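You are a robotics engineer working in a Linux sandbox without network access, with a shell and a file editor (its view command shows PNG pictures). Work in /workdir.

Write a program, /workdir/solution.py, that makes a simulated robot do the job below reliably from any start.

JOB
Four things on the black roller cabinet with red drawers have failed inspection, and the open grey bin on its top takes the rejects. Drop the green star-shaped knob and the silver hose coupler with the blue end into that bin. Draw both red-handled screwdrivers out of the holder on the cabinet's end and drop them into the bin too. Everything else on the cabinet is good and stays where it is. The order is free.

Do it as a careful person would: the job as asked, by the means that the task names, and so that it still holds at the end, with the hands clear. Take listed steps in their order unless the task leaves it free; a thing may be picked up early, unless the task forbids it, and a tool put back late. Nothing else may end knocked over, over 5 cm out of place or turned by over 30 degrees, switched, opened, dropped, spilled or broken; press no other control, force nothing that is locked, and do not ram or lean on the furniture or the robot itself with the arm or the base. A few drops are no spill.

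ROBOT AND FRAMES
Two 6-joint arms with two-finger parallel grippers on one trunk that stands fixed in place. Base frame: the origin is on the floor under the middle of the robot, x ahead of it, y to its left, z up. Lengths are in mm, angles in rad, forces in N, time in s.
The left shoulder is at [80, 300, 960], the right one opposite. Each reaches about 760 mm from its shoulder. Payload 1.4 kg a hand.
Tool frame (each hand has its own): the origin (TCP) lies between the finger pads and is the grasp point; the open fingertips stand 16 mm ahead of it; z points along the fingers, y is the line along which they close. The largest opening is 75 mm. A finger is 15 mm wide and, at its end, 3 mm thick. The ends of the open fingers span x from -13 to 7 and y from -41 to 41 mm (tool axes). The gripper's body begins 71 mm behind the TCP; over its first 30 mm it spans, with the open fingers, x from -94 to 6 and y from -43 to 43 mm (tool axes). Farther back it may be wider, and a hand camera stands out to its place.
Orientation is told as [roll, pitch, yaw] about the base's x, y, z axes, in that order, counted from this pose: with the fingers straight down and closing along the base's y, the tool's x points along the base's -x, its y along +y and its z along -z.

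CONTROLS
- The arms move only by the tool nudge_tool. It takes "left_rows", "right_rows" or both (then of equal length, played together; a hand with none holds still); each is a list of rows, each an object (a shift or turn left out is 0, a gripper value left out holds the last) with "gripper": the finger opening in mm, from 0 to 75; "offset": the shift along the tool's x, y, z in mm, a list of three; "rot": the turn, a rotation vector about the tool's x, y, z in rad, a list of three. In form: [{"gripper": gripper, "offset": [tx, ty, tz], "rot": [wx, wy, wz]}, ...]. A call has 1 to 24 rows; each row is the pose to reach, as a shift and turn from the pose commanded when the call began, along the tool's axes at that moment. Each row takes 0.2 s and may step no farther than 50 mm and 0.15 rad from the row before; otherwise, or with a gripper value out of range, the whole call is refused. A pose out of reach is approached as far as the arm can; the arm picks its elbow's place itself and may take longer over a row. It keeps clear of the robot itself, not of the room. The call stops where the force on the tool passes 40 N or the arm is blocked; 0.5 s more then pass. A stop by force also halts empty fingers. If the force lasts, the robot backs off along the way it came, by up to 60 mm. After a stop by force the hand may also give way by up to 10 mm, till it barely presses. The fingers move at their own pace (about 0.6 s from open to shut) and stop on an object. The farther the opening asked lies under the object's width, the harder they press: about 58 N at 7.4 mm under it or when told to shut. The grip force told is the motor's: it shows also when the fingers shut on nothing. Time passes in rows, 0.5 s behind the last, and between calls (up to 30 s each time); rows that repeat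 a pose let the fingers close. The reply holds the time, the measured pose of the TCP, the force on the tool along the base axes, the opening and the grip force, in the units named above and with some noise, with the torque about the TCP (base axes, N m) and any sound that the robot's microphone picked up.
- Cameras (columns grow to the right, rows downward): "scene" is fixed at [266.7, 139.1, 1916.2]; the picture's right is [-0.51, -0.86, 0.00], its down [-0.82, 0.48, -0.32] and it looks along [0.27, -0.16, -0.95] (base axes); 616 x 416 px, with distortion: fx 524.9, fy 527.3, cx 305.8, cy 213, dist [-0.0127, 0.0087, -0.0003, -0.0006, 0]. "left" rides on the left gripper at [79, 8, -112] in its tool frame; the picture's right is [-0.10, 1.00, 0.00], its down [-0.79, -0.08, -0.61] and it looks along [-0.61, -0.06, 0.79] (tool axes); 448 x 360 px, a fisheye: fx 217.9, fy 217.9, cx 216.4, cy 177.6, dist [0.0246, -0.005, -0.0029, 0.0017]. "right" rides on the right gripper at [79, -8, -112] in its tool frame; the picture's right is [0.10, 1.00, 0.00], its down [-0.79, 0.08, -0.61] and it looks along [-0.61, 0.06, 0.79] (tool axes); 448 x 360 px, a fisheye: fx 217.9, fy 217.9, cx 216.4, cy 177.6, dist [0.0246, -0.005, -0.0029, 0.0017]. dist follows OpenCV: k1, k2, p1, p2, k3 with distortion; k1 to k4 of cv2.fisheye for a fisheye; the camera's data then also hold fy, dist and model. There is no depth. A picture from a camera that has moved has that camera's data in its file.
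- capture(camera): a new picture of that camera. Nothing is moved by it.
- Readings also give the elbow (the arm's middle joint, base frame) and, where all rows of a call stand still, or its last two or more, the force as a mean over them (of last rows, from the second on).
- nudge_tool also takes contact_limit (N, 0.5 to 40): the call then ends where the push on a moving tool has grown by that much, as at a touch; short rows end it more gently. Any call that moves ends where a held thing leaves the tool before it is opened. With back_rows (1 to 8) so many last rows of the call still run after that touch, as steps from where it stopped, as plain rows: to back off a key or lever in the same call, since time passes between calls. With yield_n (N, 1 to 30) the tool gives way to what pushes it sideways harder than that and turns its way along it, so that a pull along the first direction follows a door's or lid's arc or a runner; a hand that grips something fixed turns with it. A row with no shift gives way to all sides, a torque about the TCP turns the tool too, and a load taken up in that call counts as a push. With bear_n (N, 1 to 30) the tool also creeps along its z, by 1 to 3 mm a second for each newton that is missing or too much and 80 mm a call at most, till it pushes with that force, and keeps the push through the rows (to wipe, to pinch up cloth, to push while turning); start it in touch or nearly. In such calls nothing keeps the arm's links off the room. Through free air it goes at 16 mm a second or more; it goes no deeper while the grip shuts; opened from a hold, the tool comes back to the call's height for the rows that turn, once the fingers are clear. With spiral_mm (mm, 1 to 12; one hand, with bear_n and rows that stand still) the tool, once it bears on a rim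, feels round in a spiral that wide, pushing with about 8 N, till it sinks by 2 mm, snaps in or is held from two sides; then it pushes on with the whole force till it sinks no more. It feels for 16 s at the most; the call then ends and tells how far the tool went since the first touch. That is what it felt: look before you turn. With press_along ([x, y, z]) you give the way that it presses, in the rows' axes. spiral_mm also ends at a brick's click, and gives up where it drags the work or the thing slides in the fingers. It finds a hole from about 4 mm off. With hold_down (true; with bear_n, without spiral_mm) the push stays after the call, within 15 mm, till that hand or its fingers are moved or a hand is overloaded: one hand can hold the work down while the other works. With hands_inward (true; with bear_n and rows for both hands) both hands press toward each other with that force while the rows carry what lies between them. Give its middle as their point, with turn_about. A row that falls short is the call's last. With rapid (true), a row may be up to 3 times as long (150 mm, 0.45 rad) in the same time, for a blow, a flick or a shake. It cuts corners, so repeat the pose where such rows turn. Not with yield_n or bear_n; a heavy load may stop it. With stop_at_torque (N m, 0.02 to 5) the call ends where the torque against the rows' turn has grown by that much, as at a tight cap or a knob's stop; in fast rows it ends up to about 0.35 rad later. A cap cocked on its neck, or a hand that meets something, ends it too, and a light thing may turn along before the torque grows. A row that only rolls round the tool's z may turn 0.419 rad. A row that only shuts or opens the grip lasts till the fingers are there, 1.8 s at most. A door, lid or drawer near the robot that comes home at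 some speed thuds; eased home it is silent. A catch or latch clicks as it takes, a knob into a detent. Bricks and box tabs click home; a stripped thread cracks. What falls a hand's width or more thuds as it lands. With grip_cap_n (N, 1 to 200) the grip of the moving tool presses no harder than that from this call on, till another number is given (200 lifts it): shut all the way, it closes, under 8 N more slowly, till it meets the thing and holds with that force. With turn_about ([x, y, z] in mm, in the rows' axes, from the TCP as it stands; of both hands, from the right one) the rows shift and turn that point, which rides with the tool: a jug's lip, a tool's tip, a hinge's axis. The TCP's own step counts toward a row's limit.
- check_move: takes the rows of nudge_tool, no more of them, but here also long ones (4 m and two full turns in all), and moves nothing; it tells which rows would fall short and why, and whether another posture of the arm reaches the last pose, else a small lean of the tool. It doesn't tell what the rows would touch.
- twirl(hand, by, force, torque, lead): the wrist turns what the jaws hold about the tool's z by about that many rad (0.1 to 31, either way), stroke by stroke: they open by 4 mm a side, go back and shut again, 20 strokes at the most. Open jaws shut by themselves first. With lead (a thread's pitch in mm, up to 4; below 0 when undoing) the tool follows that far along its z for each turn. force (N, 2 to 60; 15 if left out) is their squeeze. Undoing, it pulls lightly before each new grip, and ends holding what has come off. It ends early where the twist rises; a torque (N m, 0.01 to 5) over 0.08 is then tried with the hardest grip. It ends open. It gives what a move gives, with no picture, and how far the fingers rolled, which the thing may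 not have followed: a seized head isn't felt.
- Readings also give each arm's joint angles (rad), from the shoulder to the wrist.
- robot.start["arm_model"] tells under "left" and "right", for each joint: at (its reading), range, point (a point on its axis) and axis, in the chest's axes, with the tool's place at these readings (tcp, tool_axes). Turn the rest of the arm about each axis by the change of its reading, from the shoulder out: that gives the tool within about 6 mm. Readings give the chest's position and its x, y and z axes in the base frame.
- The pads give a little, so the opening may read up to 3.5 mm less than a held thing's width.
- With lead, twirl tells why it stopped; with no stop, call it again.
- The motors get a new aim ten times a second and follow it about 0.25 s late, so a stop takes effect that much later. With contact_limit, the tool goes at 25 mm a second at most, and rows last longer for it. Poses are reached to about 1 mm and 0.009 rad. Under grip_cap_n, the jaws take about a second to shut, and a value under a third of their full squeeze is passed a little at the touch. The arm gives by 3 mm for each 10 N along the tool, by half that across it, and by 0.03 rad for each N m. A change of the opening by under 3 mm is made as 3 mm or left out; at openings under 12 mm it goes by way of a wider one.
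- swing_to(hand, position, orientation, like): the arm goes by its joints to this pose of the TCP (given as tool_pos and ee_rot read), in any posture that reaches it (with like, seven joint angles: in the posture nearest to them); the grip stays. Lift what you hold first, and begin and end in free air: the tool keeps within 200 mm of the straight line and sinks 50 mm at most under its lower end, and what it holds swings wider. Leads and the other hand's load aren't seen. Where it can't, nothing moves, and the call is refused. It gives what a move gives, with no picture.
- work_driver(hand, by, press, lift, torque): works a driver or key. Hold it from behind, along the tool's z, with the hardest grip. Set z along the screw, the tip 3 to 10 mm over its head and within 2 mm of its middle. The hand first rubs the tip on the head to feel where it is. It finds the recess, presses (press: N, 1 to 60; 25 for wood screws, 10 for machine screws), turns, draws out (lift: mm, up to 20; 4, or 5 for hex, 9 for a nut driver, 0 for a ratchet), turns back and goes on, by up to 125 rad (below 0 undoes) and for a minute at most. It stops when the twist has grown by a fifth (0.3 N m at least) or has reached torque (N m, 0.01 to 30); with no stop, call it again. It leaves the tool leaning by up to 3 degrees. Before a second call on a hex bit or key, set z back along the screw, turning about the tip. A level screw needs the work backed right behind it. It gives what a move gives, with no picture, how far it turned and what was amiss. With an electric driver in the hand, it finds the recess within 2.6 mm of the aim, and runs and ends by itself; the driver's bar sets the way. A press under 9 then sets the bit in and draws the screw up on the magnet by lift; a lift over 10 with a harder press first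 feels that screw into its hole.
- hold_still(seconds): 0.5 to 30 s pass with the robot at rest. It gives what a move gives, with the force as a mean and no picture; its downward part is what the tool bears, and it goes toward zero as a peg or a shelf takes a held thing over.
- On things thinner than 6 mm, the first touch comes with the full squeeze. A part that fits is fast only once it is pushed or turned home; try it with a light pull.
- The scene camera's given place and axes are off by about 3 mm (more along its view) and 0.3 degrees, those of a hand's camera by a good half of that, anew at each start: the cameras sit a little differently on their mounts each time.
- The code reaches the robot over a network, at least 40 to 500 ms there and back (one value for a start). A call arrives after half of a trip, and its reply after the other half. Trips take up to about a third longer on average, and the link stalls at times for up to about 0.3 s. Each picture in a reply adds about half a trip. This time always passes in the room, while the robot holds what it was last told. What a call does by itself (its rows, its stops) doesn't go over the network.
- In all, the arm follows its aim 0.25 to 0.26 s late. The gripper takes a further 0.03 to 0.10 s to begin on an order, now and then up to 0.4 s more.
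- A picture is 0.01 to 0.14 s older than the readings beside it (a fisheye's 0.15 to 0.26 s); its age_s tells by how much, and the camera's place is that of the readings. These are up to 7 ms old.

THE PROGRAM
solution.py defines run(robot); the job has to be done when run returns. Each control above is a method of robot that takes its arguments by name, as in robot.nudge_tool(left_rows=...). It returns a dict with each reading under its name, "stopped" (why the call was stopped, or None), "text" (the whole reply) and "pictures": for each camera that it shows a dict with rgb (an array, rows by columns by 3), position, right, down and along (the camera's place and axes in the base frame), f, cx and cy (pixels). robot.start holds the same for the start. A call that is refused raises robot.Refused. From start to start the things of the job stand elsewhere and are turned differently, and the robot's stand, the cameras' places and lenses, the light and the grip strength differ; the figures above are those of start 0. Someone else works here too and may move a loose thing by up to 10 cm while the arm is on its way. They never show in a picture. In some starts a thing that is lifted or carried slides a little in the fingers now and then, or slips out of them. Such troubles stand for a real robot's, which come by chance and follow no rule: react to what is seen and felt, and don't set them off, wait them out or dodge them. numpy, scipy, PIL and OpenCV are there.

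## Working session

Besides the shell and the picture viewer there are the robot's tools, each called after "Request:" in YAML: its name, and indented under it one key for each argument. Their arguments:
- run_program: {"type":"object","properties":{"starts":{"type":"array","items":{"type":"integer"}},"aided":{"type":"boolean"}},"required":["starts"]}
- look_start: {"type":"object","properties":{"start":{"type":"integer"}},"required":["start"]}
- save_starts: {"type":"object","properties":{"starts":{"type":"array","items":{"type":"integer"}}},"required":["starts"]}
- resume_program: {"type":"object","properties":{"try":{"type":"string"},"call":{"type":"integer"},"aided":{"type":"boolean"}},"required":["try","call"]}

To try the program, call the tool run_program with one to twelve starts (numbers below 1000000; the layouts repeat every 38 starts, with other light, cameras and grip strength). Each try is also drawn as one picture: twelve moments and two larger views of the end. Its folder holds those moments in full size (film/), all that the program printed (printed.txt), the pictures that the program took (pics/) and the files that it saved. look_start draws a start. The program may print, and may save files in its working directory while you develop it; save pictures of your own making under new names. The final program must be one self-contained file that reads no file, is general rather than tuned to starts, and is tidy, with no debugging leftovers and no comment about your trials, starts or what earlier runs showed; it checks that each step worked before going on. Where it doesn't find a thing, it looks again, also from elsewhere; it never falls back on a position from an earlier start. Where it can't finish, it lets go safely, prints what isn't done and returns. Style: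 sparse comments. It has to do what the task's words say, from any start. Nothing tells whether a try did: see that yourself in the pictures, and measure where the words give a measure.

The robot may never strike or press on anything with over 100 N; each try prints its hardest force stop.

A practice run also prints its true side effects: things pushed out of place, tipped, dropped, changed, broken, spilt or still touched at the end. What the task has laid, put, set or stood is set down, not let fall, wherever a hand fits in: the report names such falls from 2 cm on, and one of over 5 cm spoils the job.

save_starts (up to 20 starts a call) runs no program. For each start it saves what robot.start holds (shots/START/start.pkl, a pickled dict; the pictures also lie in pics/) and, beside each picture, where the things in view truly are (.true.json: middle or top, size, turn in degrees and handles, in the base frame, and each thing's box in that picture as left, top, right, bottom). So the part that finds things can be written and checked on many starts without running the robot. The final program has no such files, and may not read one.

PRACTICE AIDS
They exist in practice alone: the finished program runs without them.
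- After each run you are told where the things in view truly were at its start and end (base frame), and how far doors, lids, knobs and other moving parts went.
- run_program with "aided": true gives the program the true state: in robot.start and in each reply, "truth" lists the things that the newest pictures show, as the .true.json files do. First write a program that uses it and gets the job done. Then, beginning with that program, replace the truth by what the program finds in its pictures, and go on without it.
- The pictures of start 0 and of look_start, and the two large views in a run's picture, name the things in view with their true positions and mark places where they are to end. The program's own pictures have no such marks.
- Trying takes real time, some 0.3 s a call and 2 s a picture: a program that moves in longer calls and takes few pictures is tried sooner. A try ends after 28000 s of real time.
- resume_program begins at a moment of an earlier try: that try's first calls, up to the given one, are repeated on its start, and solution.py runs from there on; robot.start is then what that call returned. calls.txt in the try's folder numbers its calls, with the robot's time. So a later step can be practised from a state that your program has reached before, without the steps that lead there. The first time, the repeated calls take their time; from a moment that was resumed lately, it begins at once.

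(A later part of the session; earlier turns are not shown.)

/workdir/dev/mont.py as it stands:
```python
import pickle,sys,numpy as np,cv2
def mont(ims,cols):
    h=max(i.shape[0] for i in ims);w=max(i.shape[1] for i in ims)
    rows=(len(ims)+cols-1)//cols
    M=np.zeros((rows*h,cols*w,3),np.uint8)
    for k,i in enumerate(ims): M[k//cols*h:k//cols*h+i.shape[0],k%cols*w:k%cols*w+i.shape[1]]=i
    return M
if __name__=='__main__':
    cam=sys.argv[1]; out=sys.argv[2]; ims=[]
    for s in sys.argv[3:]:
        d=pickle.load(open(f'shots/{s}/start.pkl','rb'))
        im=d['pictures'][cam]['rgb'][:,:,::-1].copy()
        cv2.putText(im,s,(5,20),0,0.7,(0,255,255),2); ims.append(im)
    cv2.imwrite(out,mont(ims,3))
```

```bash
cd /workdir; cat > dev/tr.py <<'E'
import json,pickle,numpy as np
def truth(s):
    t={}
    for c in ['scene','left','right']:
        for x in json.load(open(f'/workdir/shots/{s}/pics/000_{c}.true.json'))['things']:
            t.setdefault((x['name'],tuple(x['centre'])),x)
    return list(t.values())
def get(s,name): return [x for x in truth(s) if x['name']==name]
def start(s): return pickle.load(open(f'/workdir/shots/{s}/start.pkl','rb'))
E
cd dev; python3 - <<'E'
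from tr import *
names=set()
for s in range(38):
    d=start(s); names|={x['name'] for x in truth(s)}
    f=lambda n:[([int(v) for v in x['centre']],int(x['yaw'])) for x in get(s,n)]
    p=d['pictures']['scene']
    print(s,'bin',*f('order bin'),'k',f('star knob')[0][0][:2],'c',f('quick coupler')[0][0][:2],'sd',[a[0][:2] for a in f('screwdriver')],'L',np.round(d['left_tool_pos']).astype(int),'R',np.round(d['right_tool_pos']).astype(int),'cam',p['position'].astype(int),int(p['f']))
print(names)
E
```

```text
0 bin ([641, -50, 950], -43) k [535, 72] c [461, 11] sd [[565, 210], [590, 235]] L [397 303 886] R [ 397 -303  884] cam [ 266  139 1916] 524
1 bin ([551, -5, 950], -45) k [420, 101] c [397, -62] sd [[459, 245], [484, 270]] L [307 299 886] R [ 306 -298  885] cam [  77   89 1906] 552
2 bin ([612, -28, 950], 50) k [389, -8] c [443, -53] sd [[459, 175], [484, 199]] L [398 303 886] R [ 307 -301  884] cam [  95 -147 1911] 511
3 bin ([607, 25, 950], 131) k [504, 105] c [436, 57] sd [[494, 281], [519, 305]] L [306 301 885] R [ 397 -300  884] cam [ 163  104 1943] 552
4 bin ([546, 4, 950], -80) k [392, -163] c [438, -232] sd [[301, -2], [301, 33]] L [398 299 887] R [ 376 -409  886] cam [ 336  -75 1978] 552
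5 bin ([615, -24, 950], -83) k [380, -9] c [455, -130] sd [[494, 210], [519, 235]] L [394 301 891] R [ 306 -301  884] cam [ 196 -184 1910] 501
6 bin ([618, 58, 950], 152) k [464, 133] c [394, -87] sd [[459, 245], [484, 270]] L [306 298 885] R [ 305 -300  884] cam [ 175   63 1942] 552
7 bin ([544, -11, 950], -56) k [362, 33] c [330, -50] sd [[424, 210], [448, 235]] L [308 301 885] R [ 307 -299  884] cam [ 152   53 1910] 552
8 bin ([637, -52, 950], 134) k [582, 119] c [375, 4] sd [[530, 245], [554, 270]] L [398 300 887] R [ 394 -300  886] cam [  13  -42 2208] 552
9 bin ([612, -97, 950], 110) k [493, 31] c [395, -63] sd [[530, 175], [554, 199]] L [397 302 885] R [ 306 -302  884] cam [ 564  209 1925] 552
10 bin ([549, -4, 950], -37) k [372, 24] c [381, -105] sd [[424, 210], [448, 235]] L [305 298 889] R [ 306 -300  884] cam [ 142   82 1913] 552
11 bin ([511, -47, 950], -48) k [391, 73] c [317, -40] sd [[424, 210], [448, 235]] L [306 300 886] R [ 307 -303  884] cam [ 143  -31 1916] 552
12 bin ([629, 21, 950], -28) k [534, 146] c [431, -28] sd [[530, 245], [554, 270]] L [397 299 885] R [ 398 -301  884] cam [ 284  -80 1931] 552
13 bin ([595, -13, 950], -140) k [359, -29] c [361, -152] sd [[424, 139], [448, 164]] L [398 303 885] R [ 289 -377  884] cam [ 125 -151 1949] 509
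14 bin ([559, 6, 950], 96) k [399, -178] c [376, -276] sd [[301, -2], [301, 33]] L [397 303 884] R [ 378 -408  884] cam [ 339  272 1915] 552
15 bin ([645, 48, 950], -52) k [459, 68] c [472, -47] sd [[530, 245], [554, 270]] L [396 300 886] R [ 397 -301  884] cam [ 330   96 1955] 552
16 bin ([593, -141, 950], -54) k [492, 33] c [387, -78] sd [[494, 139], [519, 164]] L [396 299 885] R [ 306 -301  884] cam [ 116 -158 1923] 552
17 bin ([572, -29, 950], 130) k [551, 151] c [472, 83] sd [[530, 245], [554, 270]] L [398 301 886] R [ 397 -300  885] cam [ 341  170 1942] 552
18 bin ([620, 52, 950], -143) k [415, 16] c [448, -63] sd [[494, 210], [519, 235]] L [394 302 889] R [ 306 -300  885] cam [ 458   31 1937] 552
19 bin ([649, -58, 950], 48) k [431, -42] c [473, -216] sd [[494, 139], [519, 164]] L [398 302 886] R [ 308 -302  885] cam [ 501  135 1960] 552
20 bin ([643, -60, 950], 139) k [471, 1] c [413, -55] sd [[494, 210], [519, 235]] L [399 303 885] R [ 306 -300  884] cam [ 229   87 1930] 545
21 bin ([582, -127, 950], -140) k [503, 24] c [356, -95] sd [[494, 139], [519, 164]] L [397 300 884] R [ 302 -300  884] cam [ 306 -107 1979] 552
22 bin ([551, 0, 950], 0) k [424, -58] c [505, -192] sd [[351, 48], [351, 83]] L [399 301 886] R [ 381 -408  885] cam [ 314 -192 1957] 534
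23 bin ([600, 37, 950], -134) k [456, 125] c [475, -31] sd [[494, 281], [519, 305]] L [307 299 885] R [ 398 -300  884] cam [ 323   61 1970] 552
24 bin ([552, 42, 950], 135) k [431, 101] c [389, -37] sd [[459, 245], [484, 270]] L [302 302 891] R [ 305 -300  884] cam [ 237  -31 1957] 552
25 bin ([550, 6, 950], -44) k [347, 105] c [352, 13] sd [[424, 281], [448, 305]] L [378 410 886] R [ 306 -301  884] cam [ 354  284 1954] 552
26 bin ([545, 18, 950], -26) k [370, 52] c [395, -103] sd [[424, 210], [448, 235]] L [306 302 884] R [ 305 -300  884] cam [ 114  -64 1909] 552
27 bin ([588, -63, 950], 135) k [490, 103] c [421, -18] sd [[494, 210], [519, 235]] L [397 303 885] R [ 307 -302  884] cam [ 106   65 2256] 552
28 bin ([580, -8, 950], 177) k [529, -169] c [438, -227] sd [[351, 48], [351, 83]] L [398 298 886] R [ 378 -408  885] cam [ 313  -52 1971] 552
29 bin ([605, -54, 950], 159) k [487, 79] c [436, 21] sd [[530, 245], [554, 270]] L [398 301 885] R [ 397 -303  884] cam [ 294   90 1923] 552
30 bin ([596, 15, 950], -52) k [412, 27] c [474, -148] sd [[494, 210], [519, 235]] L [399 299 885] R [ 305 -303  884] cam [  73   35 1874] 552
31 bin ([615, -17, 950], -81) k [417, 22] c [417, -69] sd [[494, 210], [519, 235]] L [397 299 885] R [ 306 -302  884] cam [ 576  -63 1940] 552
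32 bin ([600, -24, 950], -137) k [467, 79] c [489, -93] sd [[530, 245], [554, 270]] L [397 300 886] R [ 397 -300  885] cam [ 452 -254 1904] 552
33 bin ([578, 30, 950], 145) k [454, 121] c [367, -11] sd [[459, 245], [484, 270]] L [304 302 884] R [ 303 -300  884] cam [ 335  189 1941] 552
34 bin ([598, 11, 950], -43) k [336, 21] c [382, -144] sd [[424, 210], [448, 235]] L [305 298 888] R [ 307 -300  884] cam [ 175   41 1929] 552
35 bin ([602, -2, 950], -141) k [389, -18] c [399, -198] sd [[424, 139], [448, 164]] L [398 303 885] R [ 290 -375  884] cam [ 304 -231 1963] 552
36 bin ([584, -47, 950], 131) k [356, -63] c [409, -114] sd [[459, 175], [484, 199]] L [397 303 885] R [ 309 -298  885] cam [ 321   69 1951] 552
37 bin ([565, 28, 950], 146) k [383, 65] c [387, -38] sd [[459, 245], [484, 270]] L [306 300 885] R [ 305 -299  884] cam [ 197  224 1915] 552
{'wrench battery pack', 'fifth cabinet drawer', 'wrench socket', 'push rod', 'order bin', 'fourth cabinet drawer', 'shop rag', 'quick coupler', 'screwdriver', 'third cabinet drawer', 'impact socket', 'top cabinet drawer', 'star knob', 'bearing flange'}
```

```bash
cd /workdir/dev; python3 - <<'E'
from tr import *
from mont import mont
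import cv2
ims=[]
for s in [0,2,4,5,9,14,16,22,25,27,31,32]:
    d=start(s); im=d['pictures']['scene']['rgb'][:,:,::-1]
    T=json.load(open(f'/workdir/shots/{s}/pics/000_scene.true.json'))['things']
    b=[x['box'] for x in T if x['name']=='screwdriver' and 'box' in x]
    if not b: print(s,'no sd'); continue
    b=np.array(b); c=((b[:,:2].min(0)+b[:,2:].max(0))//2).astype(int)
    cr=cv2.getRectSubPix(np.ascontiguousarray(im),(90,90),(float(c[0]),float(c[1])))
    cr=cv2.resize(cr,None,fx=4,fy=4,interpolation=cv2.INTER_CUBIC)
    cv2.putText(cr,str(s),(5,20),0,0.7,(0,255,255),2); ims.append(cr)
cv2.imwrite('../view/a.png',mont(ims,4))
E
```

```text
(no output)
```

View /workdir/view/a.png

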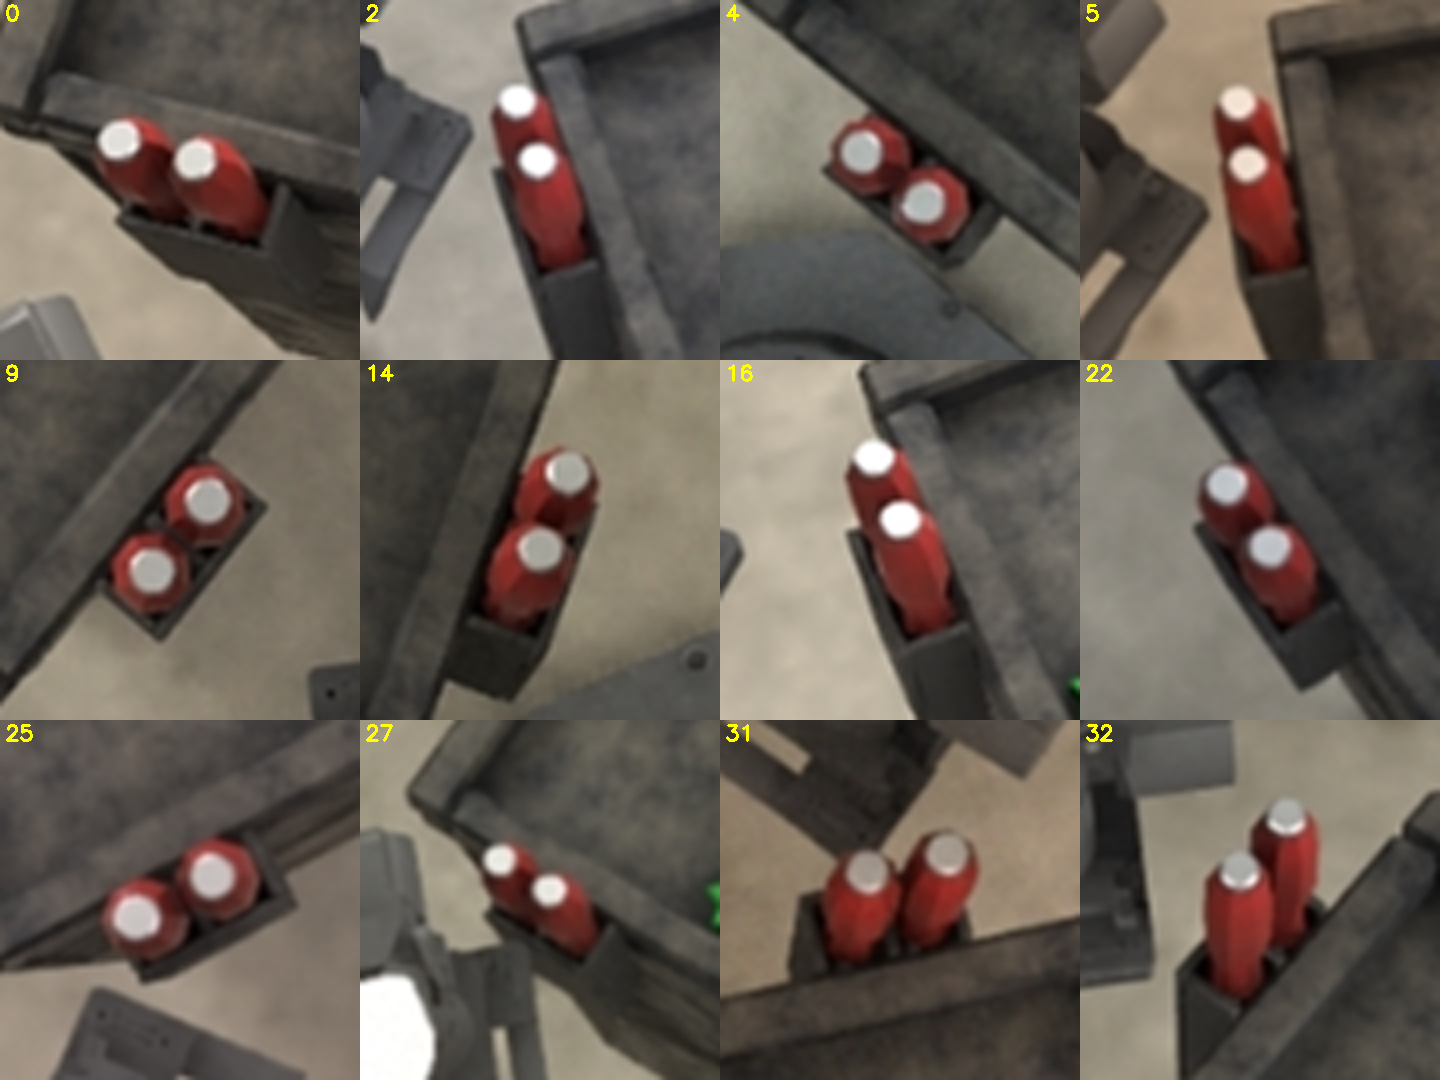

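```bash
cd /workdir/dev; cat > lib0.py <<'E'
import numpy as np, cv2, pickle
from scipy.spatial.transform import Rotation as Rot

def rx(a):
    a=np.asarray(a,float);c,s,o,z=np.cos(a),np.sin(a),np.ones_like(a),np.zeros_like(a)
    return np.stack([o,z,z,z,c,-s,z,s,c],-1).reshape(a.shape+(3,3))
def ry(a):
    a=np.asarray(a,float);c,s,o,z=np.cos(a),np.sin(a),np.ones_like(a),np.zeros_like(a)
    return np.stack([c,z,s,z,o,z,-s,z,c],-1).reshape(a.shape+(3,3))
def rz(a):
    a=np.asarray(a,float);c,s,o,z=np.cos(a),np.sin(a),np.ones_like(a),np.zeros_like(a)
    return np.stack([c,-s,z,s,c,z,z,z,o],-1).reshape(a.shape+(3,3))
DOWN=np.diag([-1.,1,-1])
BASE={'left':np.array([60.,300,960]),'right':np.array([60.,-300,960])}
L1,L2,BEND,L3=264.,252.2,0.2404,74.1
TOOL=np.array([44.,0,166.2])
LO=np.array([-2.5,-1.536,0.26,-1.536,-1.536,-2.059]);HI=np.array([2.5,2.059,3.054,1.536,1.536,2.059])
def fk(hand,q):
    q=np.asarray(q,float);Z=rz(q[...,0])
    def d(t): return np.einsum('...ij,...j->...i',Z,np.stack([np.sin(t),0*t,np.cos(t)],-1))
    sh=BASE[hand]+20*Z[...,0]
    el=sh+L1*d(q[...,1]);wr=el+L2*d(q[...,1]+q[...,2]-BEND);th=q[...,1]+q[...,2]+q[...,3]
    w=wr+L3*d(th);R=Z@ry(th)@rx(q[...,4])@rz(q[...,5])
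    return w+R@TOOL,R,(sh,el,wr,w)
def ik(hand,p,R):
    w=p-R@TOOL-BASE[hand];psi=np.arctan2(w[...,1],w[...,0])
    M=rz(-psi)@R
    b=-np.arcsin(np.clip(M[...,1,2],-1,1));g=np.arctan2(M[...,1,0],M[...,1,1]);th=np.arctan2(M[...,0,2],M[...,2,2])
    th=np.where(th<-1.0,th+2*np.pi,th)
    r=np.hypot(w[...,0],w[...,1])-20-L3*np.sin(th);z=w[...,2]-L3*np.cos(th)
    c=(r*r+z*z-L1*L1-L2*L2)/(2*L1*L2);e=np.arccos(np.clip(c,-1,1))
    q2=np.arctan2(r,z)-np.arctan2(L2*np.sin(e),L1+L2*np.cos(e));q3=e+BEND
    q=np.stack([psi,q2,q3,th-q2-q3,b,g],-1)
    return q,np.minimum(q-LO,HI-q).min(-1)
def joints(hand,r):
    j=r[hand+'_joint angles'];s=-1 if hand=='left' else 1
    return np.array([s*j[0],j[1],j[3],j[4],s*(j[5]-np.pi/2),s*j[6]])
def pose(hand,r):
    return np.array(r[hand+'_tool_pos'],float),Rot.from_euler('xyz',r[hand+'_ee_rot']).as_matrix()@DOWN
def frame(z,y):
    z=np.array(z,float);z/=np.linalg.norm(z);y=np.array(y,float);y=y-z*(y@z);y/=np.linalg.norm(y)
    return np.stack([np.cross(y,z),y,z],1)
def project(c,P):
    P=np.asarray(P,float)-c['position'];x,y,z=P@c['right'],P@c['down'],P@c['along'];k=c['dist']
    if c['model']=='fisheye':
        r=np.hypot(x,y)+1e-9;t=np.arctan2(r,z);t2=t*t;s=t*(1+t2*(k[0]+t2*(k[1]+t2*(k[2]+t2*k[3]))))/r;u,v=x*s,y*s
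    else:
        x,y=x/z,y/z;r=x*x+y*y;s=1+r*(k[0]+r*(k[1]+r*k[4]));u=x*s+2*k[2]*x*y+k[3]*(r+2*x*x);v=y*s+k[2]*(r+2*y*y)+2*k[3]*x*y
    return np.stack([c['cx']+c['f']*u,c['cy']+c['fy']*v],-1)
def ray(c,uv):
    uv=np.asarray(uv,float);sh=uv.shape[:-1];K=np.array([[c['f'],0,c['cx']],[0,c['fy'],c['cy']],[0,0,1]]);k=np.asarray(c['dist'],float)
    if c['model']=='fisheye':
        n=(uv.reshape(-1,2)-[c['cx'],c['cy']])/[c['f'],c['fy']];r=np.linalg.norm(n,axis=1)+1e-9;t=r.copy()
        for _ in range(6): t2=t*t;t=r/(1+t2*(k[0]+t2*(k[1]+t2*(k[2]+t2*k[3]))))
        d=np.c_[n*(np.sin(t)/r)[:,None],np.cos(t)]
    else:
        n=cv2.undistortPoints(uv.reshape(-1,1,2),K,k).reshape(-1,2);d=np.c_[n,np.ones(len(n))]
    d=d@np.array([c['right'],c['down'],c['along']]);d/=np.linalg.norm(d,axis=1)[:,None]
    return d.reshape(sh+(3,))
def onz(c,uv,z):
    d=ray(c,uv);return c['position']+d*((z-c['position'][2])/d[...,2])[...,None]
class Bot:
    def __init__(s,robot): s.r=robot;s.last=robot.start;s.log=[]
    def note(s,r):
        s.last={**s.last,**r};return r
    def follow(s,hand,P,R,grip=None,**kw):
        P=list(P);R=list(R);r=None
        while P:
            p0,R0=pose(hand,s.last)
            rows=[dict(offset=(R0.T@(p-p0)).tolist(),rot=Rot.from_matrix(R0.T@q).as_rotvec().tolist(),**({} if grip is None else {'gripper':grip})) for p,q in zip(P[:24],R[:24])]
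            r=s.note(s.r.nudge_tool(**{hand+'_rows':rows},**kw));P=P[24:];R=R[24:]
            if r['stopped']: print('STOP',r['stopped']);break
        return r
    def line(s,hand,p,R=None,step=40,**kw):
        p0,R0=pose(hand,s.last);R=R0 if R is None else R;p=np.array(p,float)
        v=Rot.from_matrix(R0.T@R).as_rotvec();n=int(max(np.linalg.norm(p-p0)/step,np.linalg.norm(v)/0.12))+1
        t=np.arange(1,n+1)/n
        return s.follow(hand,p0+t[:,None]*(p-p0),R0@Rot.from_rotvec(t[:,None]*v).as_matrix(),**kw)
    def jmove(s,hand,p,R,**kw):
        q0,_=ik(hand,*pose(hand,s.last));q1,m=ik(hand,np.array(p,float),R);assert m>0,(q1,m)
        for n in range(1,200):
            P,RR,_=fk(hand,q0+np.arange(n+1)[:,None]/n*(q1-q0))
            if np.linalg.norm(np.diff(P,axis=0),axis=1).max()<40 and Rot.from_matrix(RR[:-1].transpose(0,2,1)@RR[1:]).magnitude().max()<0.12: break
        r=s.follow(hand,P[1:],RR[1:],**kw)
        pp,R2=pose(hand,s.last);print(hand,'err',np.round(pp-p,1),np.round(Rot.from_matrix(R.T@R2).as_rotvec(),3),'dq',np.round(joints(hand,s.last)-q1,3))
        return r
    def shot(s,cam,tag=''):
        r=s.note(s.r.capture(camera=cam));s.log.append((tag,cam,r['pictures'][cam],{k:v for k,v in s.last.items() if k not in('pictures','arm_model')}));return r['pictures'][cam]
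    def save(s): pickle.dump(s.log,open('log.pkl','wb'))
CAM=np.array([79.,0,-112]);ALONG=np.array([-.61,0,.79])
def look(hand,cam,target):
    cam=np.array(cam,float);a=np.array(target,float)-cam;a/=np.linalg.norm(a);best=None
    for t in np.arange(0,6.28,0.05):
        F=frame(a,[0.01,1,0.013])@rz(t);R=F@frame(ALONG,[0,1,0]).T;p=cam-R@CAM;q,m=ik(hand,p,R)
        sc=min(m,0.2)*1000+min(p[2],1100)*0.5
        if best is None or sc>best[0]: best=(sc,p,R,m)
    return best[1:]
E
python3 - <<'E'
from lib0 import *
from tr import *
for s in [0,4,13,25]:
    d=start(s)
    for h in ['left','right']:
        q=joints(h,d);p,R,_=fk(h,q);p0,R0=pose(h,d)
        print(s,h,np.round(p-p0,1),np.round(Rot.from_matrix(R.T@R0).as_rotvec(),4),np.round(ik(h,p0,R0)[0]-q,3),np.round(q,2))
        c=d['pictures'][h];print('   cam',np.round(R0.T@(c['position']-p0),1),np.round(R0.T@c['along'],3),c['f'],c['cx'],c['cy'],c['dist'])
E
```

```text
0 left [ 0.  -0.1  0.3] [0.0002 0.0006 0.    ] [ 0.     0.001  0.    -0.     0.     0.   ] [ 0.    0.46  1.63  1.05 -0.01  0.  ]
   cam [  78.2    8.1 -112.3] [-0.61  -0.061  0.79 ] 217.9 216.4 177.6 [ 0.0246 -0.005  -0.0029  0.0017]
0 right [0.1 0.3 0.3] [-0.0002  0.0016 -0.    ] [-0.001  0.001 -0.     0.001 -0.    -0.001] [-0.    0.47  1.63  1.04  0.01 -0.  ]
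   cam [  78.9   -6.8 -112.8] [-0.61   0.059  0.79 ] 217.9 216.4 177.6 [ 0.0246 -0.005  -0.0029  0.0017]
4 left [0.4 0.1 0.2] [0.0002 0.0026 0.003 ] [-0.001  0.001 -0.     0.002  0.     0.002] [-0.    0.46  1.62  1.05 -0.    0.  ]
   cam [  78.3    8.2 -112.1] [-0.61  -0.058  0.79 ] 217.9 216.4 177.6 [ 0.0246 -0.005  -0.0029  0.0017]
4 right [ 0.4 -0.4 -0. ] [ 0.0005 -0.0003 -0.001 ] [ 0.001 -0.002  0.003 -0.001  0.    -0.   ] [-0.3   0.45  1.64  1.05 -0.01 -0.3 ]
   cam [  78.5   -7.  -112.8] [-0.608  0.062  0.791] 217.9 216.4 177.6 [ 0.0246 -0.005  -0.0029  0.0017]
13 left [ 0.  -0.2  0. ] [0.0002 0.0006 0.    ] [ 0.001  0.    -0.     0.001  0.     0.001] [ 0.    0.47  1.63  1.04 -0.01  0.  ]
   cam [  78.1    8.3 -112.3] [-0.61  -0.061  0.79 ] 217.9 216.4 177.6 [ 0.0246 -0.005  -0.0029  0.0017]
13 right [ 0.5 -0.1  0.3] [-0.0005  0.0021  0.001 ] [-0.     0.001  0.001  0.001  0.     0.001] [-0.27  0.13  2.08  0.94  0.   -0.28]
   cam [  78.7   -6.8 -112.7] [-0.609  0.059  0.791] 217.9 216.4 177.6 [ 0.0246 -0.005  -0.0029  0.0017]
25 left [-0.2  0.2  0.2] [-0.0007  0.001  -0.    ] [-0.001  0.001 -0.001  0.    -0.001 -0.001] [0.3  0.45 1.64 1.04 0.   0.3 ]
   cam [  78.3    8.4 -112.1] [-0.611 -0.06   0.789] 217.9 216.4 177.6 [ 0.0246 -0.005  -0.0029  0.0017]
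25 right [ 0.5 -0.1  0.2] [0.0008 0.0006 0.    ] [ 0.001 -0.001  0.002 -0.001  0.001  0.001] [-0.    0.14  2.07  0.93 -0.   -0.  ]
   cam [  78.7   -6.8 -113. ] [-0.61   0.061  0.79 ] 217.9 216.4 177.6 [ 0.0246 -0.005  -0.0029  0.0017]
```

```bash
cd /workdir/dev; cat > e1.py <<'E'

def run(robot):
    b=Bot(robot)
    for h in ('left','right'):
        p,R=pose(h,b.last);b.line(h,[330,p[1],1070])
    b.shot('scene')
    for cam,t in [((400,330,1010),(578,222,930)),((500,400,1100),(578,222,930)),((420,200,1120),(578,222,960)),((480,60,1200),(641,-50,930)),((430,130,1060),(535,72,910))]:
        p,R,m=look('left',cam,t);print(cam,p,m)
        if m>0 and p[2]>1060 or (m>0 and p[0]<500 and p[1]>280):
            b.jmove('left',p,R);b.shot('left',str(cam))
    R0=frame([1,0,0],[0,1,0]);p0=np.array([520,150,1230.])
    b.jmove('left',p0,R0)
    for cam,t in [((480,-120,1200),(641,-50,930)),((430,-230,1130),(600,-90,930))]:
        p,R,m=look('right',cam,t);print(cam,p,m)
        if m>0 and p[2]>1050: b.jmove('right',p,R);b.shot('right',str(cam))
    p,R,m=look('right',(440,-130,1240),(440,150,1240));print(p,m)
    b.jmove('right',p,R);b.shot('right','side')
    b.jmove('left',p0,R0@rz(1.571));b.shot('right','r90 open');b.shot('scene')
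    b.line('left',p0,grip=32);b.line('left',p0);b.shot('right','r90 32');b.shot('left','32')
    b.line('left',p0,grip=0);b.line('left',p0);b.shot('right','r90 0');b.shot('left','0')
    b.jmove('left',p0,R0@rz(-1.571),grip=50);b.shot('right','r-90 50')
    b.save()
E
cat lib0.py e1.py > ../solution.py; python3 - <<'E'
from lib0 import *
for h,cam,t in [('left',(400,330,1010),(578,222,930)),('left',(500,400,1100),(578,222,930)),('left',(420,200,1120),(578,222,960)),('left',(480,60,1200),(641,-50,930)),('left',(430,130,1060),(535,72,910)),('right',(480,-120,1200),(641,-50,930)),('right',(430,-230,1130),(600,-90,930)),('right',(440,-130,1240),(440,150,1240))]:
    p,R,m=look(h,cam,t);print(h,cam,np.round(p),np.round(R[:,2],2),round(m,2))
print(ik('left',np.array([520,150,1230.]),frame([1,0,0],[0,1,0])))
E
```

```text
left (400, 330, 1010) [513. 269. 962.] [ 0.97  0.12 -0.21] 0.25
left (500, 400, 1100) [ 545.  310. 1007.] [ 0.62 -0.14 -0.77] 0.22
left (420, 200, 1120) [ 518.  218. 1026.] [ 0.74  0.6  -0.3 ] 0.24
left (480, 60, 1200) [ 545.    9. 1091.] [ 0.25 -0.84 -0.49] 0.22
left (430, 130, 1060) [504.  83. 955.] [ 0.35 -0.82 -0.45] 0.24
right (480, -120, 1200) [ 552.  -94. 1086.] [ 0.8  -0.27 -0.53] 0.24
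right (430, -230, 1130) [ 507. -160. 1041.] [ 0.34  0.91 -0.26] 0.29
right (440, -130, 1240) [ 445.    7. 1243.] [0.55 0.79 0.26] 0.22
(array([-0.47205305, -0.04307345,  1.65370148, -0.0398317 , -0.47205305,
        0.        ]), np.float64(1.0639469490437894))
```

```bash
cd /workdir/dev; python3 - <<'E'
s=open('e1.py').read()
s=s.replace("[((400,330,1010),(578,222,930)),((500,400,1100),(578,222,930)),((420,200,1120),(578,222,960)),((480,60,1200),(641,-50,930)),((430,130,1060),(535,72,910))]","[((400,330,1010),(578,222,930)),((500,400,1100),(578,222,930)),((440,230,1190),(578,222,960)),((480,60,1200),(641,-50,930))]")
s=s.replace("if m>0 and p[2]>1060 or (m>0 and p[0]<500 and p[1]>280):","if m>0:")
s=s.replace("if m>0 and p[2]>1050:","if m>0 and p[2]>1035:")
open('e1.py','w').write(s)
E
cat lib0.py e1.py > ../solution.py
```

```text
(no output)
```

Request:
run_program:
  starts: [0]
  aided: true

```text
start 0: the program ran to its end; ended at 75 s after 35 calls; force stops 0; side effects: none; picture: runs/003_start0/film.png
truly, at the start (base frame, mm): quick coupler middle [461.0, 11.0, 932.0], turned -16.0 degrees; order bin middle [641.0, -50.0, 950.0], turned -43.0 degrees; star knob middle [535.0, 72.0, 910.0], turned -99.0 degrees; screwdriver middle [565.0, 210.0, 910.0], turned 153.0 degrees; screwdriver middle [590.0, 235.0, 910.0], turned 153.0 degrees; impact socket middle [516.0, -71.0, 813.0], turned 45.0 degrees; impact socket middle [481.0, -35.0, 813.0], turned 45.0 degrees; top cabinet drawer middle [709.0, -203.0, 810.0], slid to 0.0 (shut 0.0, open 360.0); bearing flange middle [742.0, -269.0, 930.0], turned 45.0 degrees; fifth cabinet drawer middle [710.0, -202.0, 730.0], slid to 0.0 (shut 0.0, open 360.0); fourth cabinet drawer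 middle [710.0, -202.0, 650.0], slid to 0.0 (shut 0.0, open 360.0); shop rag middle [793.0, -191.0, 912.0], its own corners [[877.0, -219.0, 901.0], [821.0, -136.0, 901.0], [710.0, -220.0, 936.0], [799.0, -143.0, 906.0]], 44% lying open; push rod middle [825.0, -331.0, 904.0], turned 60.0 degrees
truly, at the end (base frame, mm): quick coupler middle [461.0, 11.0, 932.0], turned -16.0 degrees; order bin middle [646.0, -47.0, 950.0], turned -43.0 degrees; star knob middle [535.0, 72.0, 910.0], turned -99.0 degrees; screwdriver middle [565.0, 210.0, 910.0], turned 153.0 degrees; screwdriver middle [590.0, 235.0, 910.0], turned 153.0 degrees
truly, parts that move: top cabinet drawer slides from 0 (shut) to 360 (open) mm: 0 at the start, 0 to 0 on the way, 0 at the end; fifth cabinet drawer slides from 0 (shut) to 360 (open) mm: 0 at the start, 0 to 0 on the way, 0 at the end; fourth cabinet drawer slides from 0 (shut) to 360 (open) mm: 0 at the start, 0 to 0 on the way, 0 at the end; wrench socket turns from 0 (shut) to 360 (open) degrees: -0 at the start, -0 to -0 on the way, -0 at the end; wrench trigger slides from 0 (shut) to 6 (open) mm: -0 at the start, -0 to -0 on the way, -0 at the end
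(400, 330, 1010) [512.56318388 268.56790195 961.61997349] 0.25288912986935497
left err [-0.2  0.  12.1] [-0.02   0.004 -0.01 ] dq [-0.    -0.033 -0.     0.011  0.002 -0.   ]
(500, 400, 1100) [ 545.0262915   309.55412186 1007.38695447] 0.21975243230180297
left err [ -1.3  -1.8 -14.7] [0.019 0.001 0.003] dq [-0.008  0.014  0.031 -0.026 -0.011  0.001]
(440, 230, 1190) [ 513.33778742  230.82099411 1074.21617166] 0.23913258476700117
left err [-3.   2.5  9.8] [-0.011 -0.001 -0.007] dq [ 0.002 -0.028  0.001  0.008  0.006  0.009]
(480, 60, 1200) [ 544.9204104     9.19336927 1090.5055865 ] 0.2225974270200488
left err [ 2.1 -0.2  1.9] [ 0.008 -0.003 -0.006] dq [-0.     0.002 -0.006 -0.005 -0.003 -0.012]
left err [ 5.9  0.9 -6.7] [ 0.005  0.015 -0.006] dq [ 0.013  0.017 -0.005  0.005  0.017 -0.014]
(480, -120, 1200) [ 552.39139403  -94.47939343 1086.45183969] 0.24494634729524845
right err [-6.1  0.2  6. ] [0.008 0.006 0.006] dq [ 0.01  -0.023  0.015  0.002  0.008  0.008]
(430, -230, 1130) [ 507.12591932 -160.39190507 1040.60589679] 0.28979035295721367
right err [ 2.9  0.3 -4.1] [-0.001 -0.003  0.018] dq [ 0.001  0.013 -0.003 -0.009  0.003  0.016]
[ 445.36757381    6.93041542 1242.50009688] 0.21525211094435925
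right err [ 1.7 -0.2 -0.3] [ 0.006 -0.001 -0.006] dq [-0.005  0.008 -0.001 -0.012 -0.007 -0.004]
left err [-3.4  2.9  8.1] [-0.012 -0.002 -0.007] dq [ 0.001 -0.017 -0.004  0.007  0.004  0.   ]
left err [-0.6  1.1 -1.6] [-0.002 -0.002  0.003] dq [ 0.    -0.005  0.008 -0.001 -0.001  0.004]
```

```bash
cd /workdir; ls runs/003_start0 runs/003_start0/pics | head -70; cut -c1-260 runs/003_start0/calls.txt | head -20; cd dev; python3 - <<'E'
import pickle,cv2
from mont import mont
L=pickle.load(open('../runs/003_start0/log.pkl','rb'))
for i,(t,c,p,r) in enumerate(L): print(i,t,c,r['left_tool_pos'],r['left_ee_rot'],r['left_opening'],r['right_tool_pos'])
print(L[3][3]['text'])
cv2.imwrite('../view/a.png',mont([cv2.resize(L[i][2]['rgb'][:,:,::-1],None,fx=1.4,fy=1.4,interpolation=cv2.INTER_CUBIC) for i in (1,2,3,4,5,6)],3))
cv2.imwrite('../view/b.png',mont([cv2.resize(L[i][2]['rgb'][:,:,::-1],None,fx=1.4,fy=1.4,interpolation=cv2.INTER_CUBIC) for i in (7,8,10,11,12,14)],3))
E
```

```text
runs/003_start0:
calls.txt
film
film.png
log.pkl
pics
printed.txt
solution.py

runs/003_start0/pics:
000_left.json
000_left.png
000_right.json
000_right.png
000_scene.json
000_scene.png
003_scene.json
003_scene.png
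006_left.json
006_left.png
008_left.json
008_left.png
011_left.json
011_left.png
015_left.json
015_left.png
020_right.json
020_right.png
024_right.json
024_right.png
028_right.json
028_right.png
031_right.json
031_right.png
032_scene.json
032_scene.png
035_right.json
035_right.png
036_left.json
036_left.png
040_right.json
040_right.png
041_left.json
041_left.png
045_right.json
045_right.png
1 1.6 s nudge_tool
2 3.3 s nudge_tool
3 3.6 s capture
4 9.1 s nudge_tool
5 9.4 s capture
6 11.8 s nudge_tool
7 12.1 s capture
8 14.4 s nudge_tool
9 14.8 s capture
10 20.6 s nudge_tool
11 23.6 s nudge_tool
12 23.9 s capture
13 29.7 s nudge_tool
14 35.2 s nudge_tool
15 35.5 s capture
16 41.2 s nudge_tool
17 44.8 s nudge_tool
18 45.1 s capture
19 50.8 s nudge_tool
20 54.9 s nudge_tool
0  scene [346.9, 303.6, 1022.0] [0.007, 0.016, 0.004] 75.1 [346.1, -303.0, 1023.4]
1 (400, 330, 1010) left [512.4, 268.6, 973.7] [1.372, 0.314, -1.513] 75.1 [346.0, -302.9, 1023.3]
2 (500, 400, 1100) left [543.7, 307.8, 992.7] [0.662, 0.076, -1.883] 75.1 [346.0, -302.8, 1023.3]
3 (440, 230, 1190) left [510.3, 233.3, 1084.0] [0.724, 0.82, -1.676] 75.1 [346.0, -302.9, 1023.3]
4 (480, 60, 1200) left [547.0, 9.0, 1092.4] [-0.829, 0.775, 0.871] 75.1 [346.0, -302.9, 1023.3]
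5 (480, -120, 1200) right [526.0, 150.9, 1223.4] [-0.407, -1.555, 0.401] 75.1 [546.3, -94.3, 1092.5]
6 (430, -230, 1130) right [526.0, 150.8, 1223.4] [-0.405, -1.555, 0.402] 75.1 [510.0, -160.1, 1036.5]
7 side right [526.0, 150.9, 1223.4] [-0.405, -1.555, 0.402] 75.1 [447.1, 6.7, 1242.2]
8 r90 open right [516.6, 152.9, 1238.1] [1.583, -0.007, -1.573] 75.1 [447.1, 6.7, 1242.1]
9  scene [516.6, 152.9, 1238.1] [1.583, -0.007, -1.573] 75.1 [447.1, 6.7, 1242.1]
10 r90 32 right [520.1, 149.2, 1227.5] [1.579, -0.002, -1.573] 32.3 [447.1, 6.7, 1242.1]
11 32 left [520.1, 149.2, 1227.5] [1.579, -0.002, -1.573] 32.3 [447.1, 6.7, 1242.1]
12 r90 0 right [520.0, 149.3, 1226.7] [1.576, 0.002, -1.572] 0.0 [447.1, 6.7, 1242.1]
13 0 left [520.0, 149.3, 1226.7] [1.576, 0.002, -1.572] 0.0 [447.1, 6.7, 1242.1]
14 r-90 50 right [519.4, 151.1, 1228.4] [-1.569, -0.003, 1.573] 49.6 [447.1, 6.7, 1242.1]
taken
```

View /workdir/view/a.png

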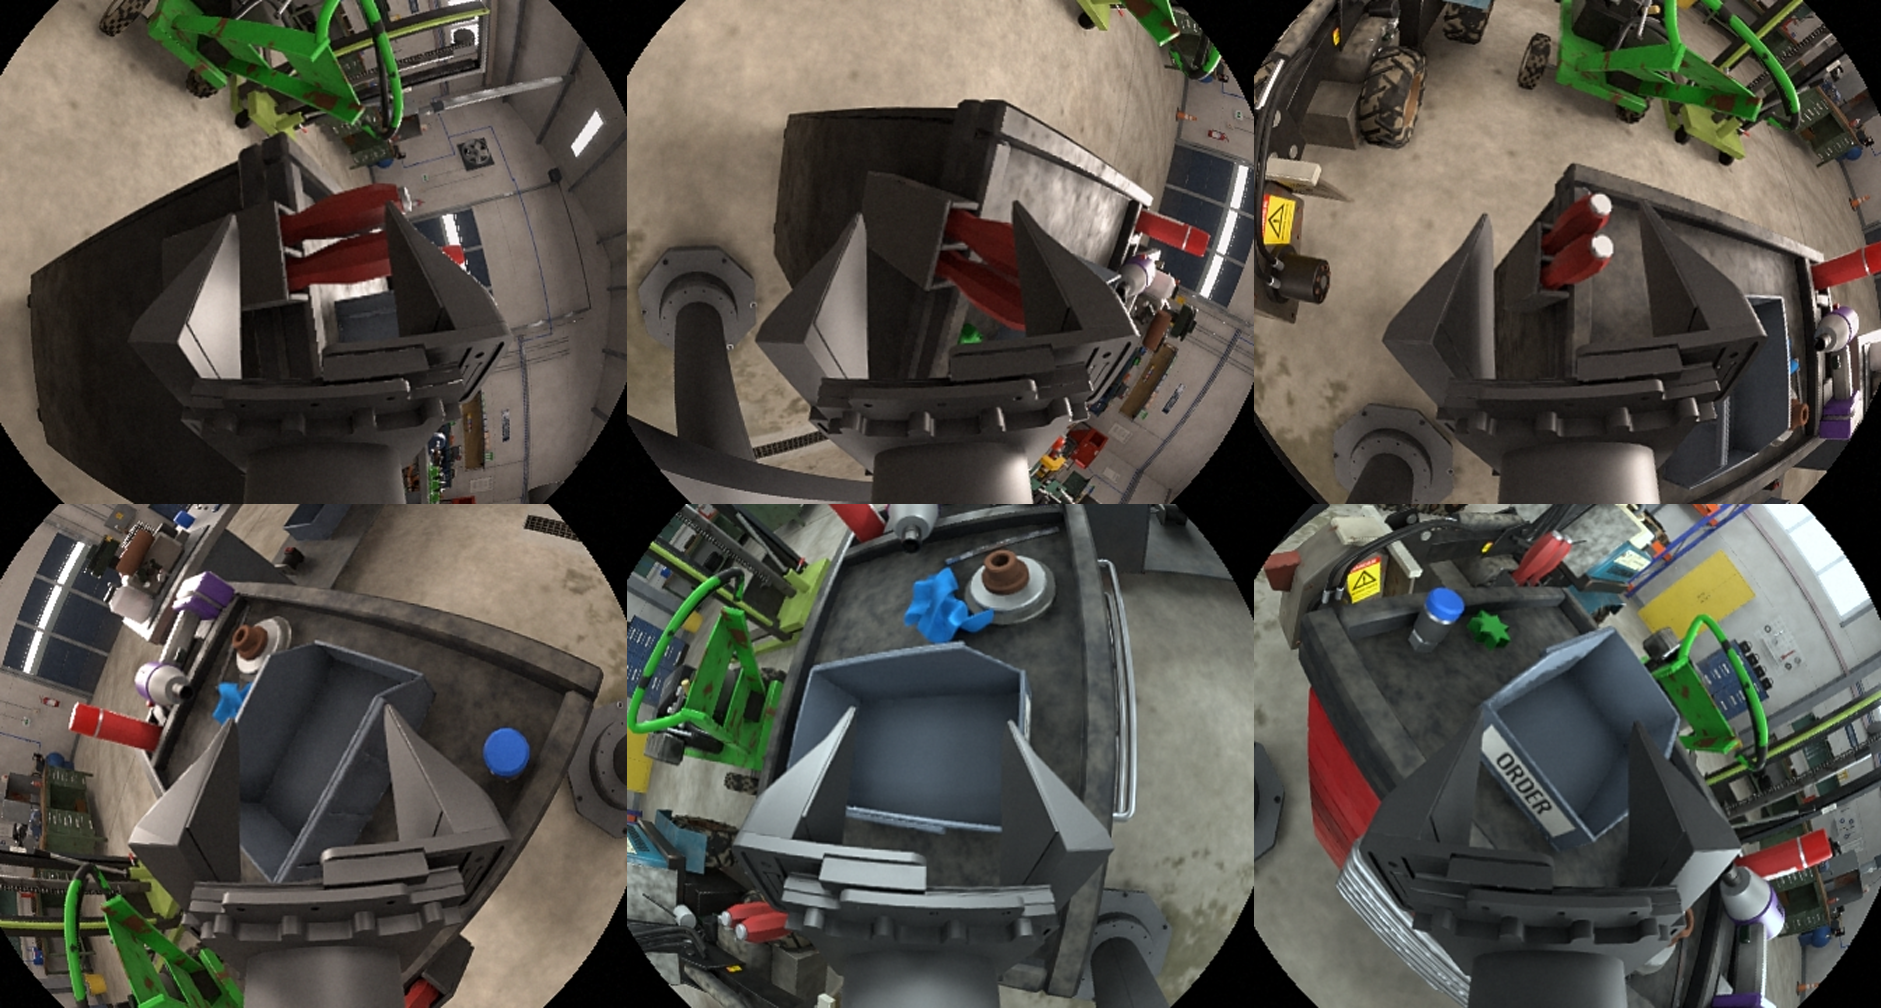

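View /workdir/view/b.png

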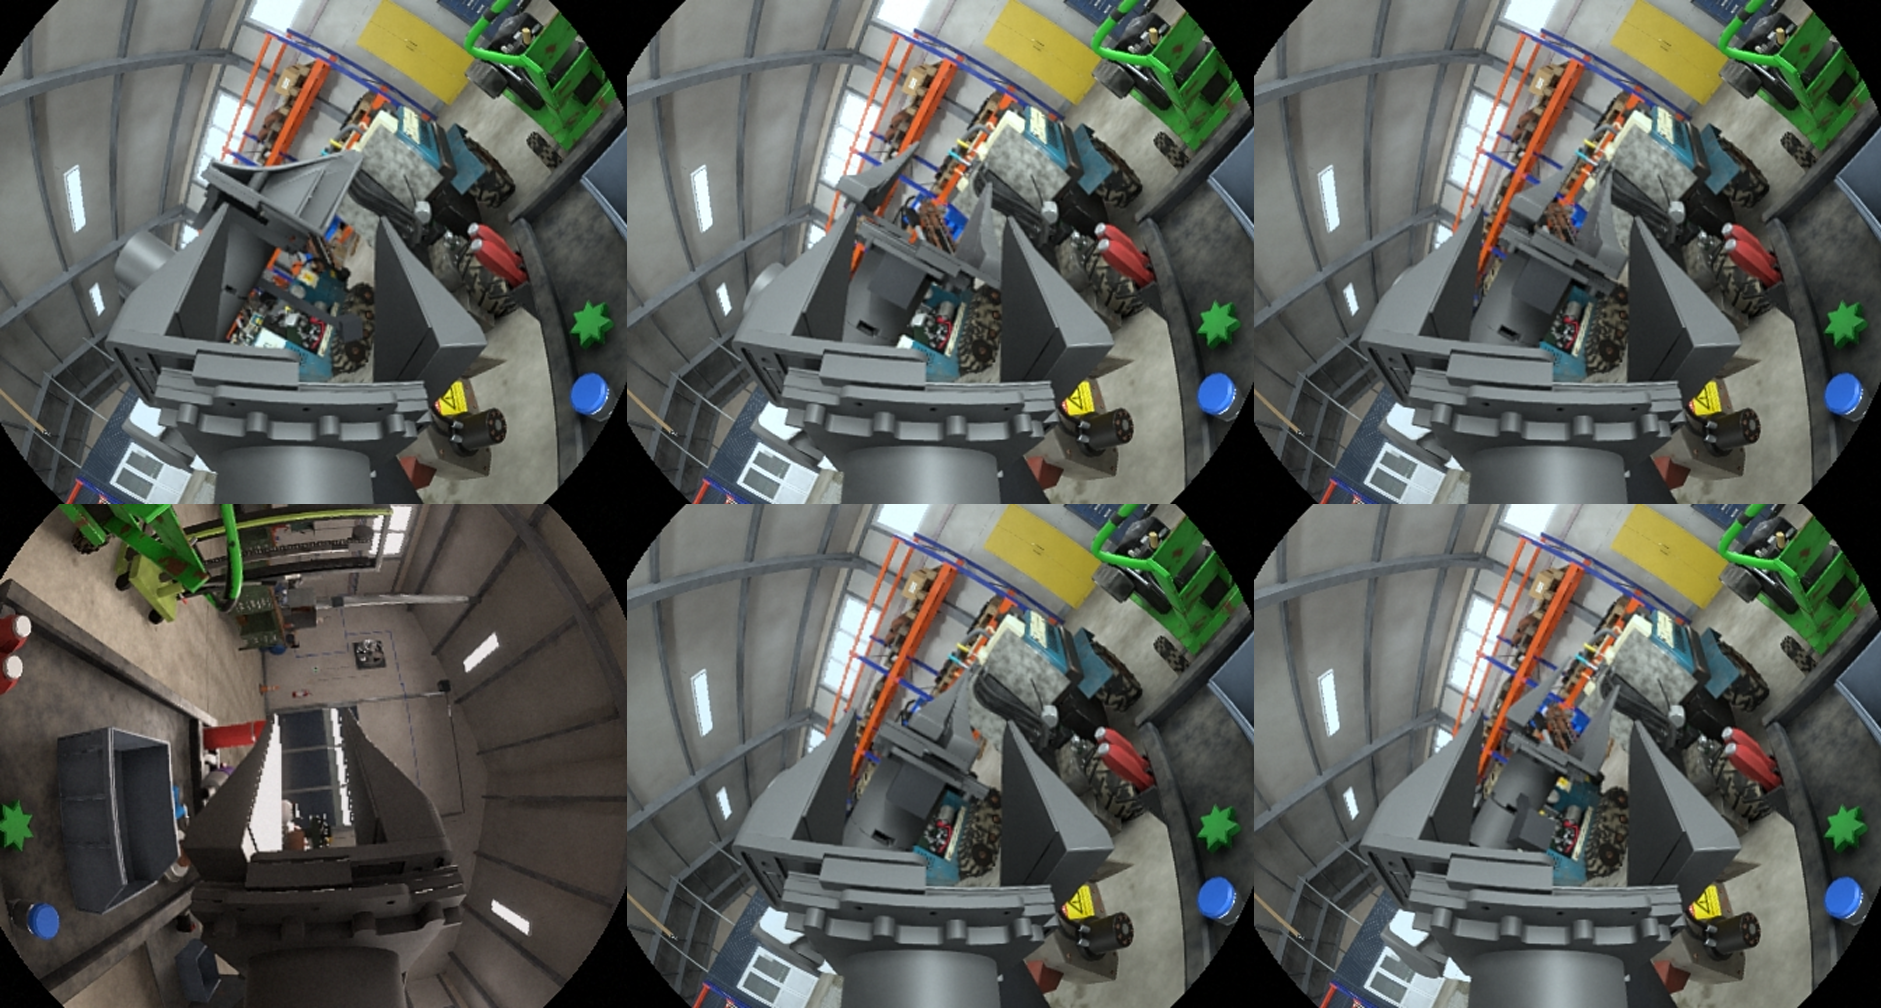

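```bash
cd /workdir/dev; cat > e2.py <<'E'

class Bot2(Bot):
    def __init__(s,robot):
        super().__init__(robot);s.cmd={h:pose(h,s.last) for h in BASE}
    def rep(s,hand,tag):
        p,R=pose(hand,s.last);p0,R0=s.cmd[hand]
        print(tag,hand,s.last['clock'],'meas-cmd',np.round(p-p0,1),np.round(Rot.from_matrix(R@R0.T).as_rotvec(),3),'F',s.last[hand+'_wrist_force'])
    def follow(s,hand,P,R,grip=None,**kw):
        P=list(P);R=list(R);r=None
        while P:
            p0,R0=s.cmd[hand]
            rows=[dict(offset=(R0.T@(p-p0)).tolist(),rot=Rot.from_matrix(R0.T@q).as_rotvec().tolist(),**({} if grip is None else {'gripper':grip})) for p,q in zip(P[:24],R[:24])]
            s.cmd[hand]=(P[len(rows)-1],R[len(rows)-1])
            r=s.note(s.r.nudge_tool(**{hand+'_rows':rows},**kw));P=P[24:];R=R[24:];s.rep(hand,'move %d'%len(rows))
            if r['stopped']: print('STOP',r['stopped']);break
        return r
    def jmove(s,hand,p,R,**kw):
        q0,_=ik(hand,*s.cmd[hand]);q1,m=ik(hand,np.array(p,float),R);assert m>0,(q1,m)
        for n in range(1,200):
            P,RR,_=fk(hand,q0+np.arange(n+1)[:,None]/n*(q1-q0))
            if np.linalg.norm(np.diff(P,axis=0),axis=1).max()<40 and Rot.from_matrix(RR[:-1].transpose(0,2,1)@RR[1:]).magnitude().max()<0.12: break
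        r=s.follow(hand,P[1:],RR[1:],**kw)
        s.note(s.r.hold_still(seconds=1));s.rep(hand,'  hold')
        s.follow(hand,[P[-1]],[RR[-1]]);s.follow(hand,[P[-1]]*3,[RR[-1]]*3)
        return r
def run(robot):
    b=Bot2(robot)
    for h in ('left','right'):
        p,R=pose(h,b.last);b.jmove(h,[380,p[1],1080],frame([1,0,-1],[0,1,0]))
    print(b.last['text'])
    R0=frame([1,0,0],[0,1,0]);p0=np.array([520,150,1280.])
    b.jmove('left',p0,R0)
    p,R,m=look('right',(420,-110,1280),(420,150,1280));R=R@ry(-0.4);p=np.array([420,-110,1280])-R@CAM;print(p,ik('right',p,R))
    b.jmove('right',p,R,grip=0);b.shot('right','side');b.shot('scene')
    b.jmove('left',p0,R0@rz(1.571));b.shot('right','r90 open');b.shot('scene')
    b.jmove('left',p0,R0@rz(1.571),grip=0);b.shot('right','r90 0');b.shot('scene')
    b.jmove('left',p0,R0@rz(-1.571),grip=45);b.shot('right','r-90 45');b.shot('scene')
    for d in ([3,0,0],[3,3,0],[3,3,3],[0,0,0],[0,0,-20],[0,0,0]):
        b.follow('left',[p0+d],[R0@rz(-1.571)])
    print(robot.check_move(left_rows=[dict(offset=[0,0,400])])['text'])
    b.save()
E
cat lib0.py e2.py > ../solution.py; python3 - <<'E'
from lib0 import *
p,R,m=look('right',(420,-110,1280),(420,150,1280))
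for a in(-.4,.4):
    R1=R@ry(a);p=np.array([420,-110,1280])-R1@CAM;print(p,ik('right',p,R1),R1.T@[0,1,0])
E
```

```text
[ 375.65088477   18.42711222 1261.98243008] (array([ 0.61918311, -0.20851499,  2.01019481, -0.35744647, -0.70831174,
       -1.86255024]), np.float64(0.1964497607525577)) [-0.25469109  0.          0.96702247]
[ 474.45466212   13.81541685 1302.12311739] (array([ 0.80467802,  0.12759979,  1.71291647, -0.61436263,  0.24353908,
       -1.85404555]), np.float64(0.20495445087901842)) [-0.87114445  0.          0.49102684]
```

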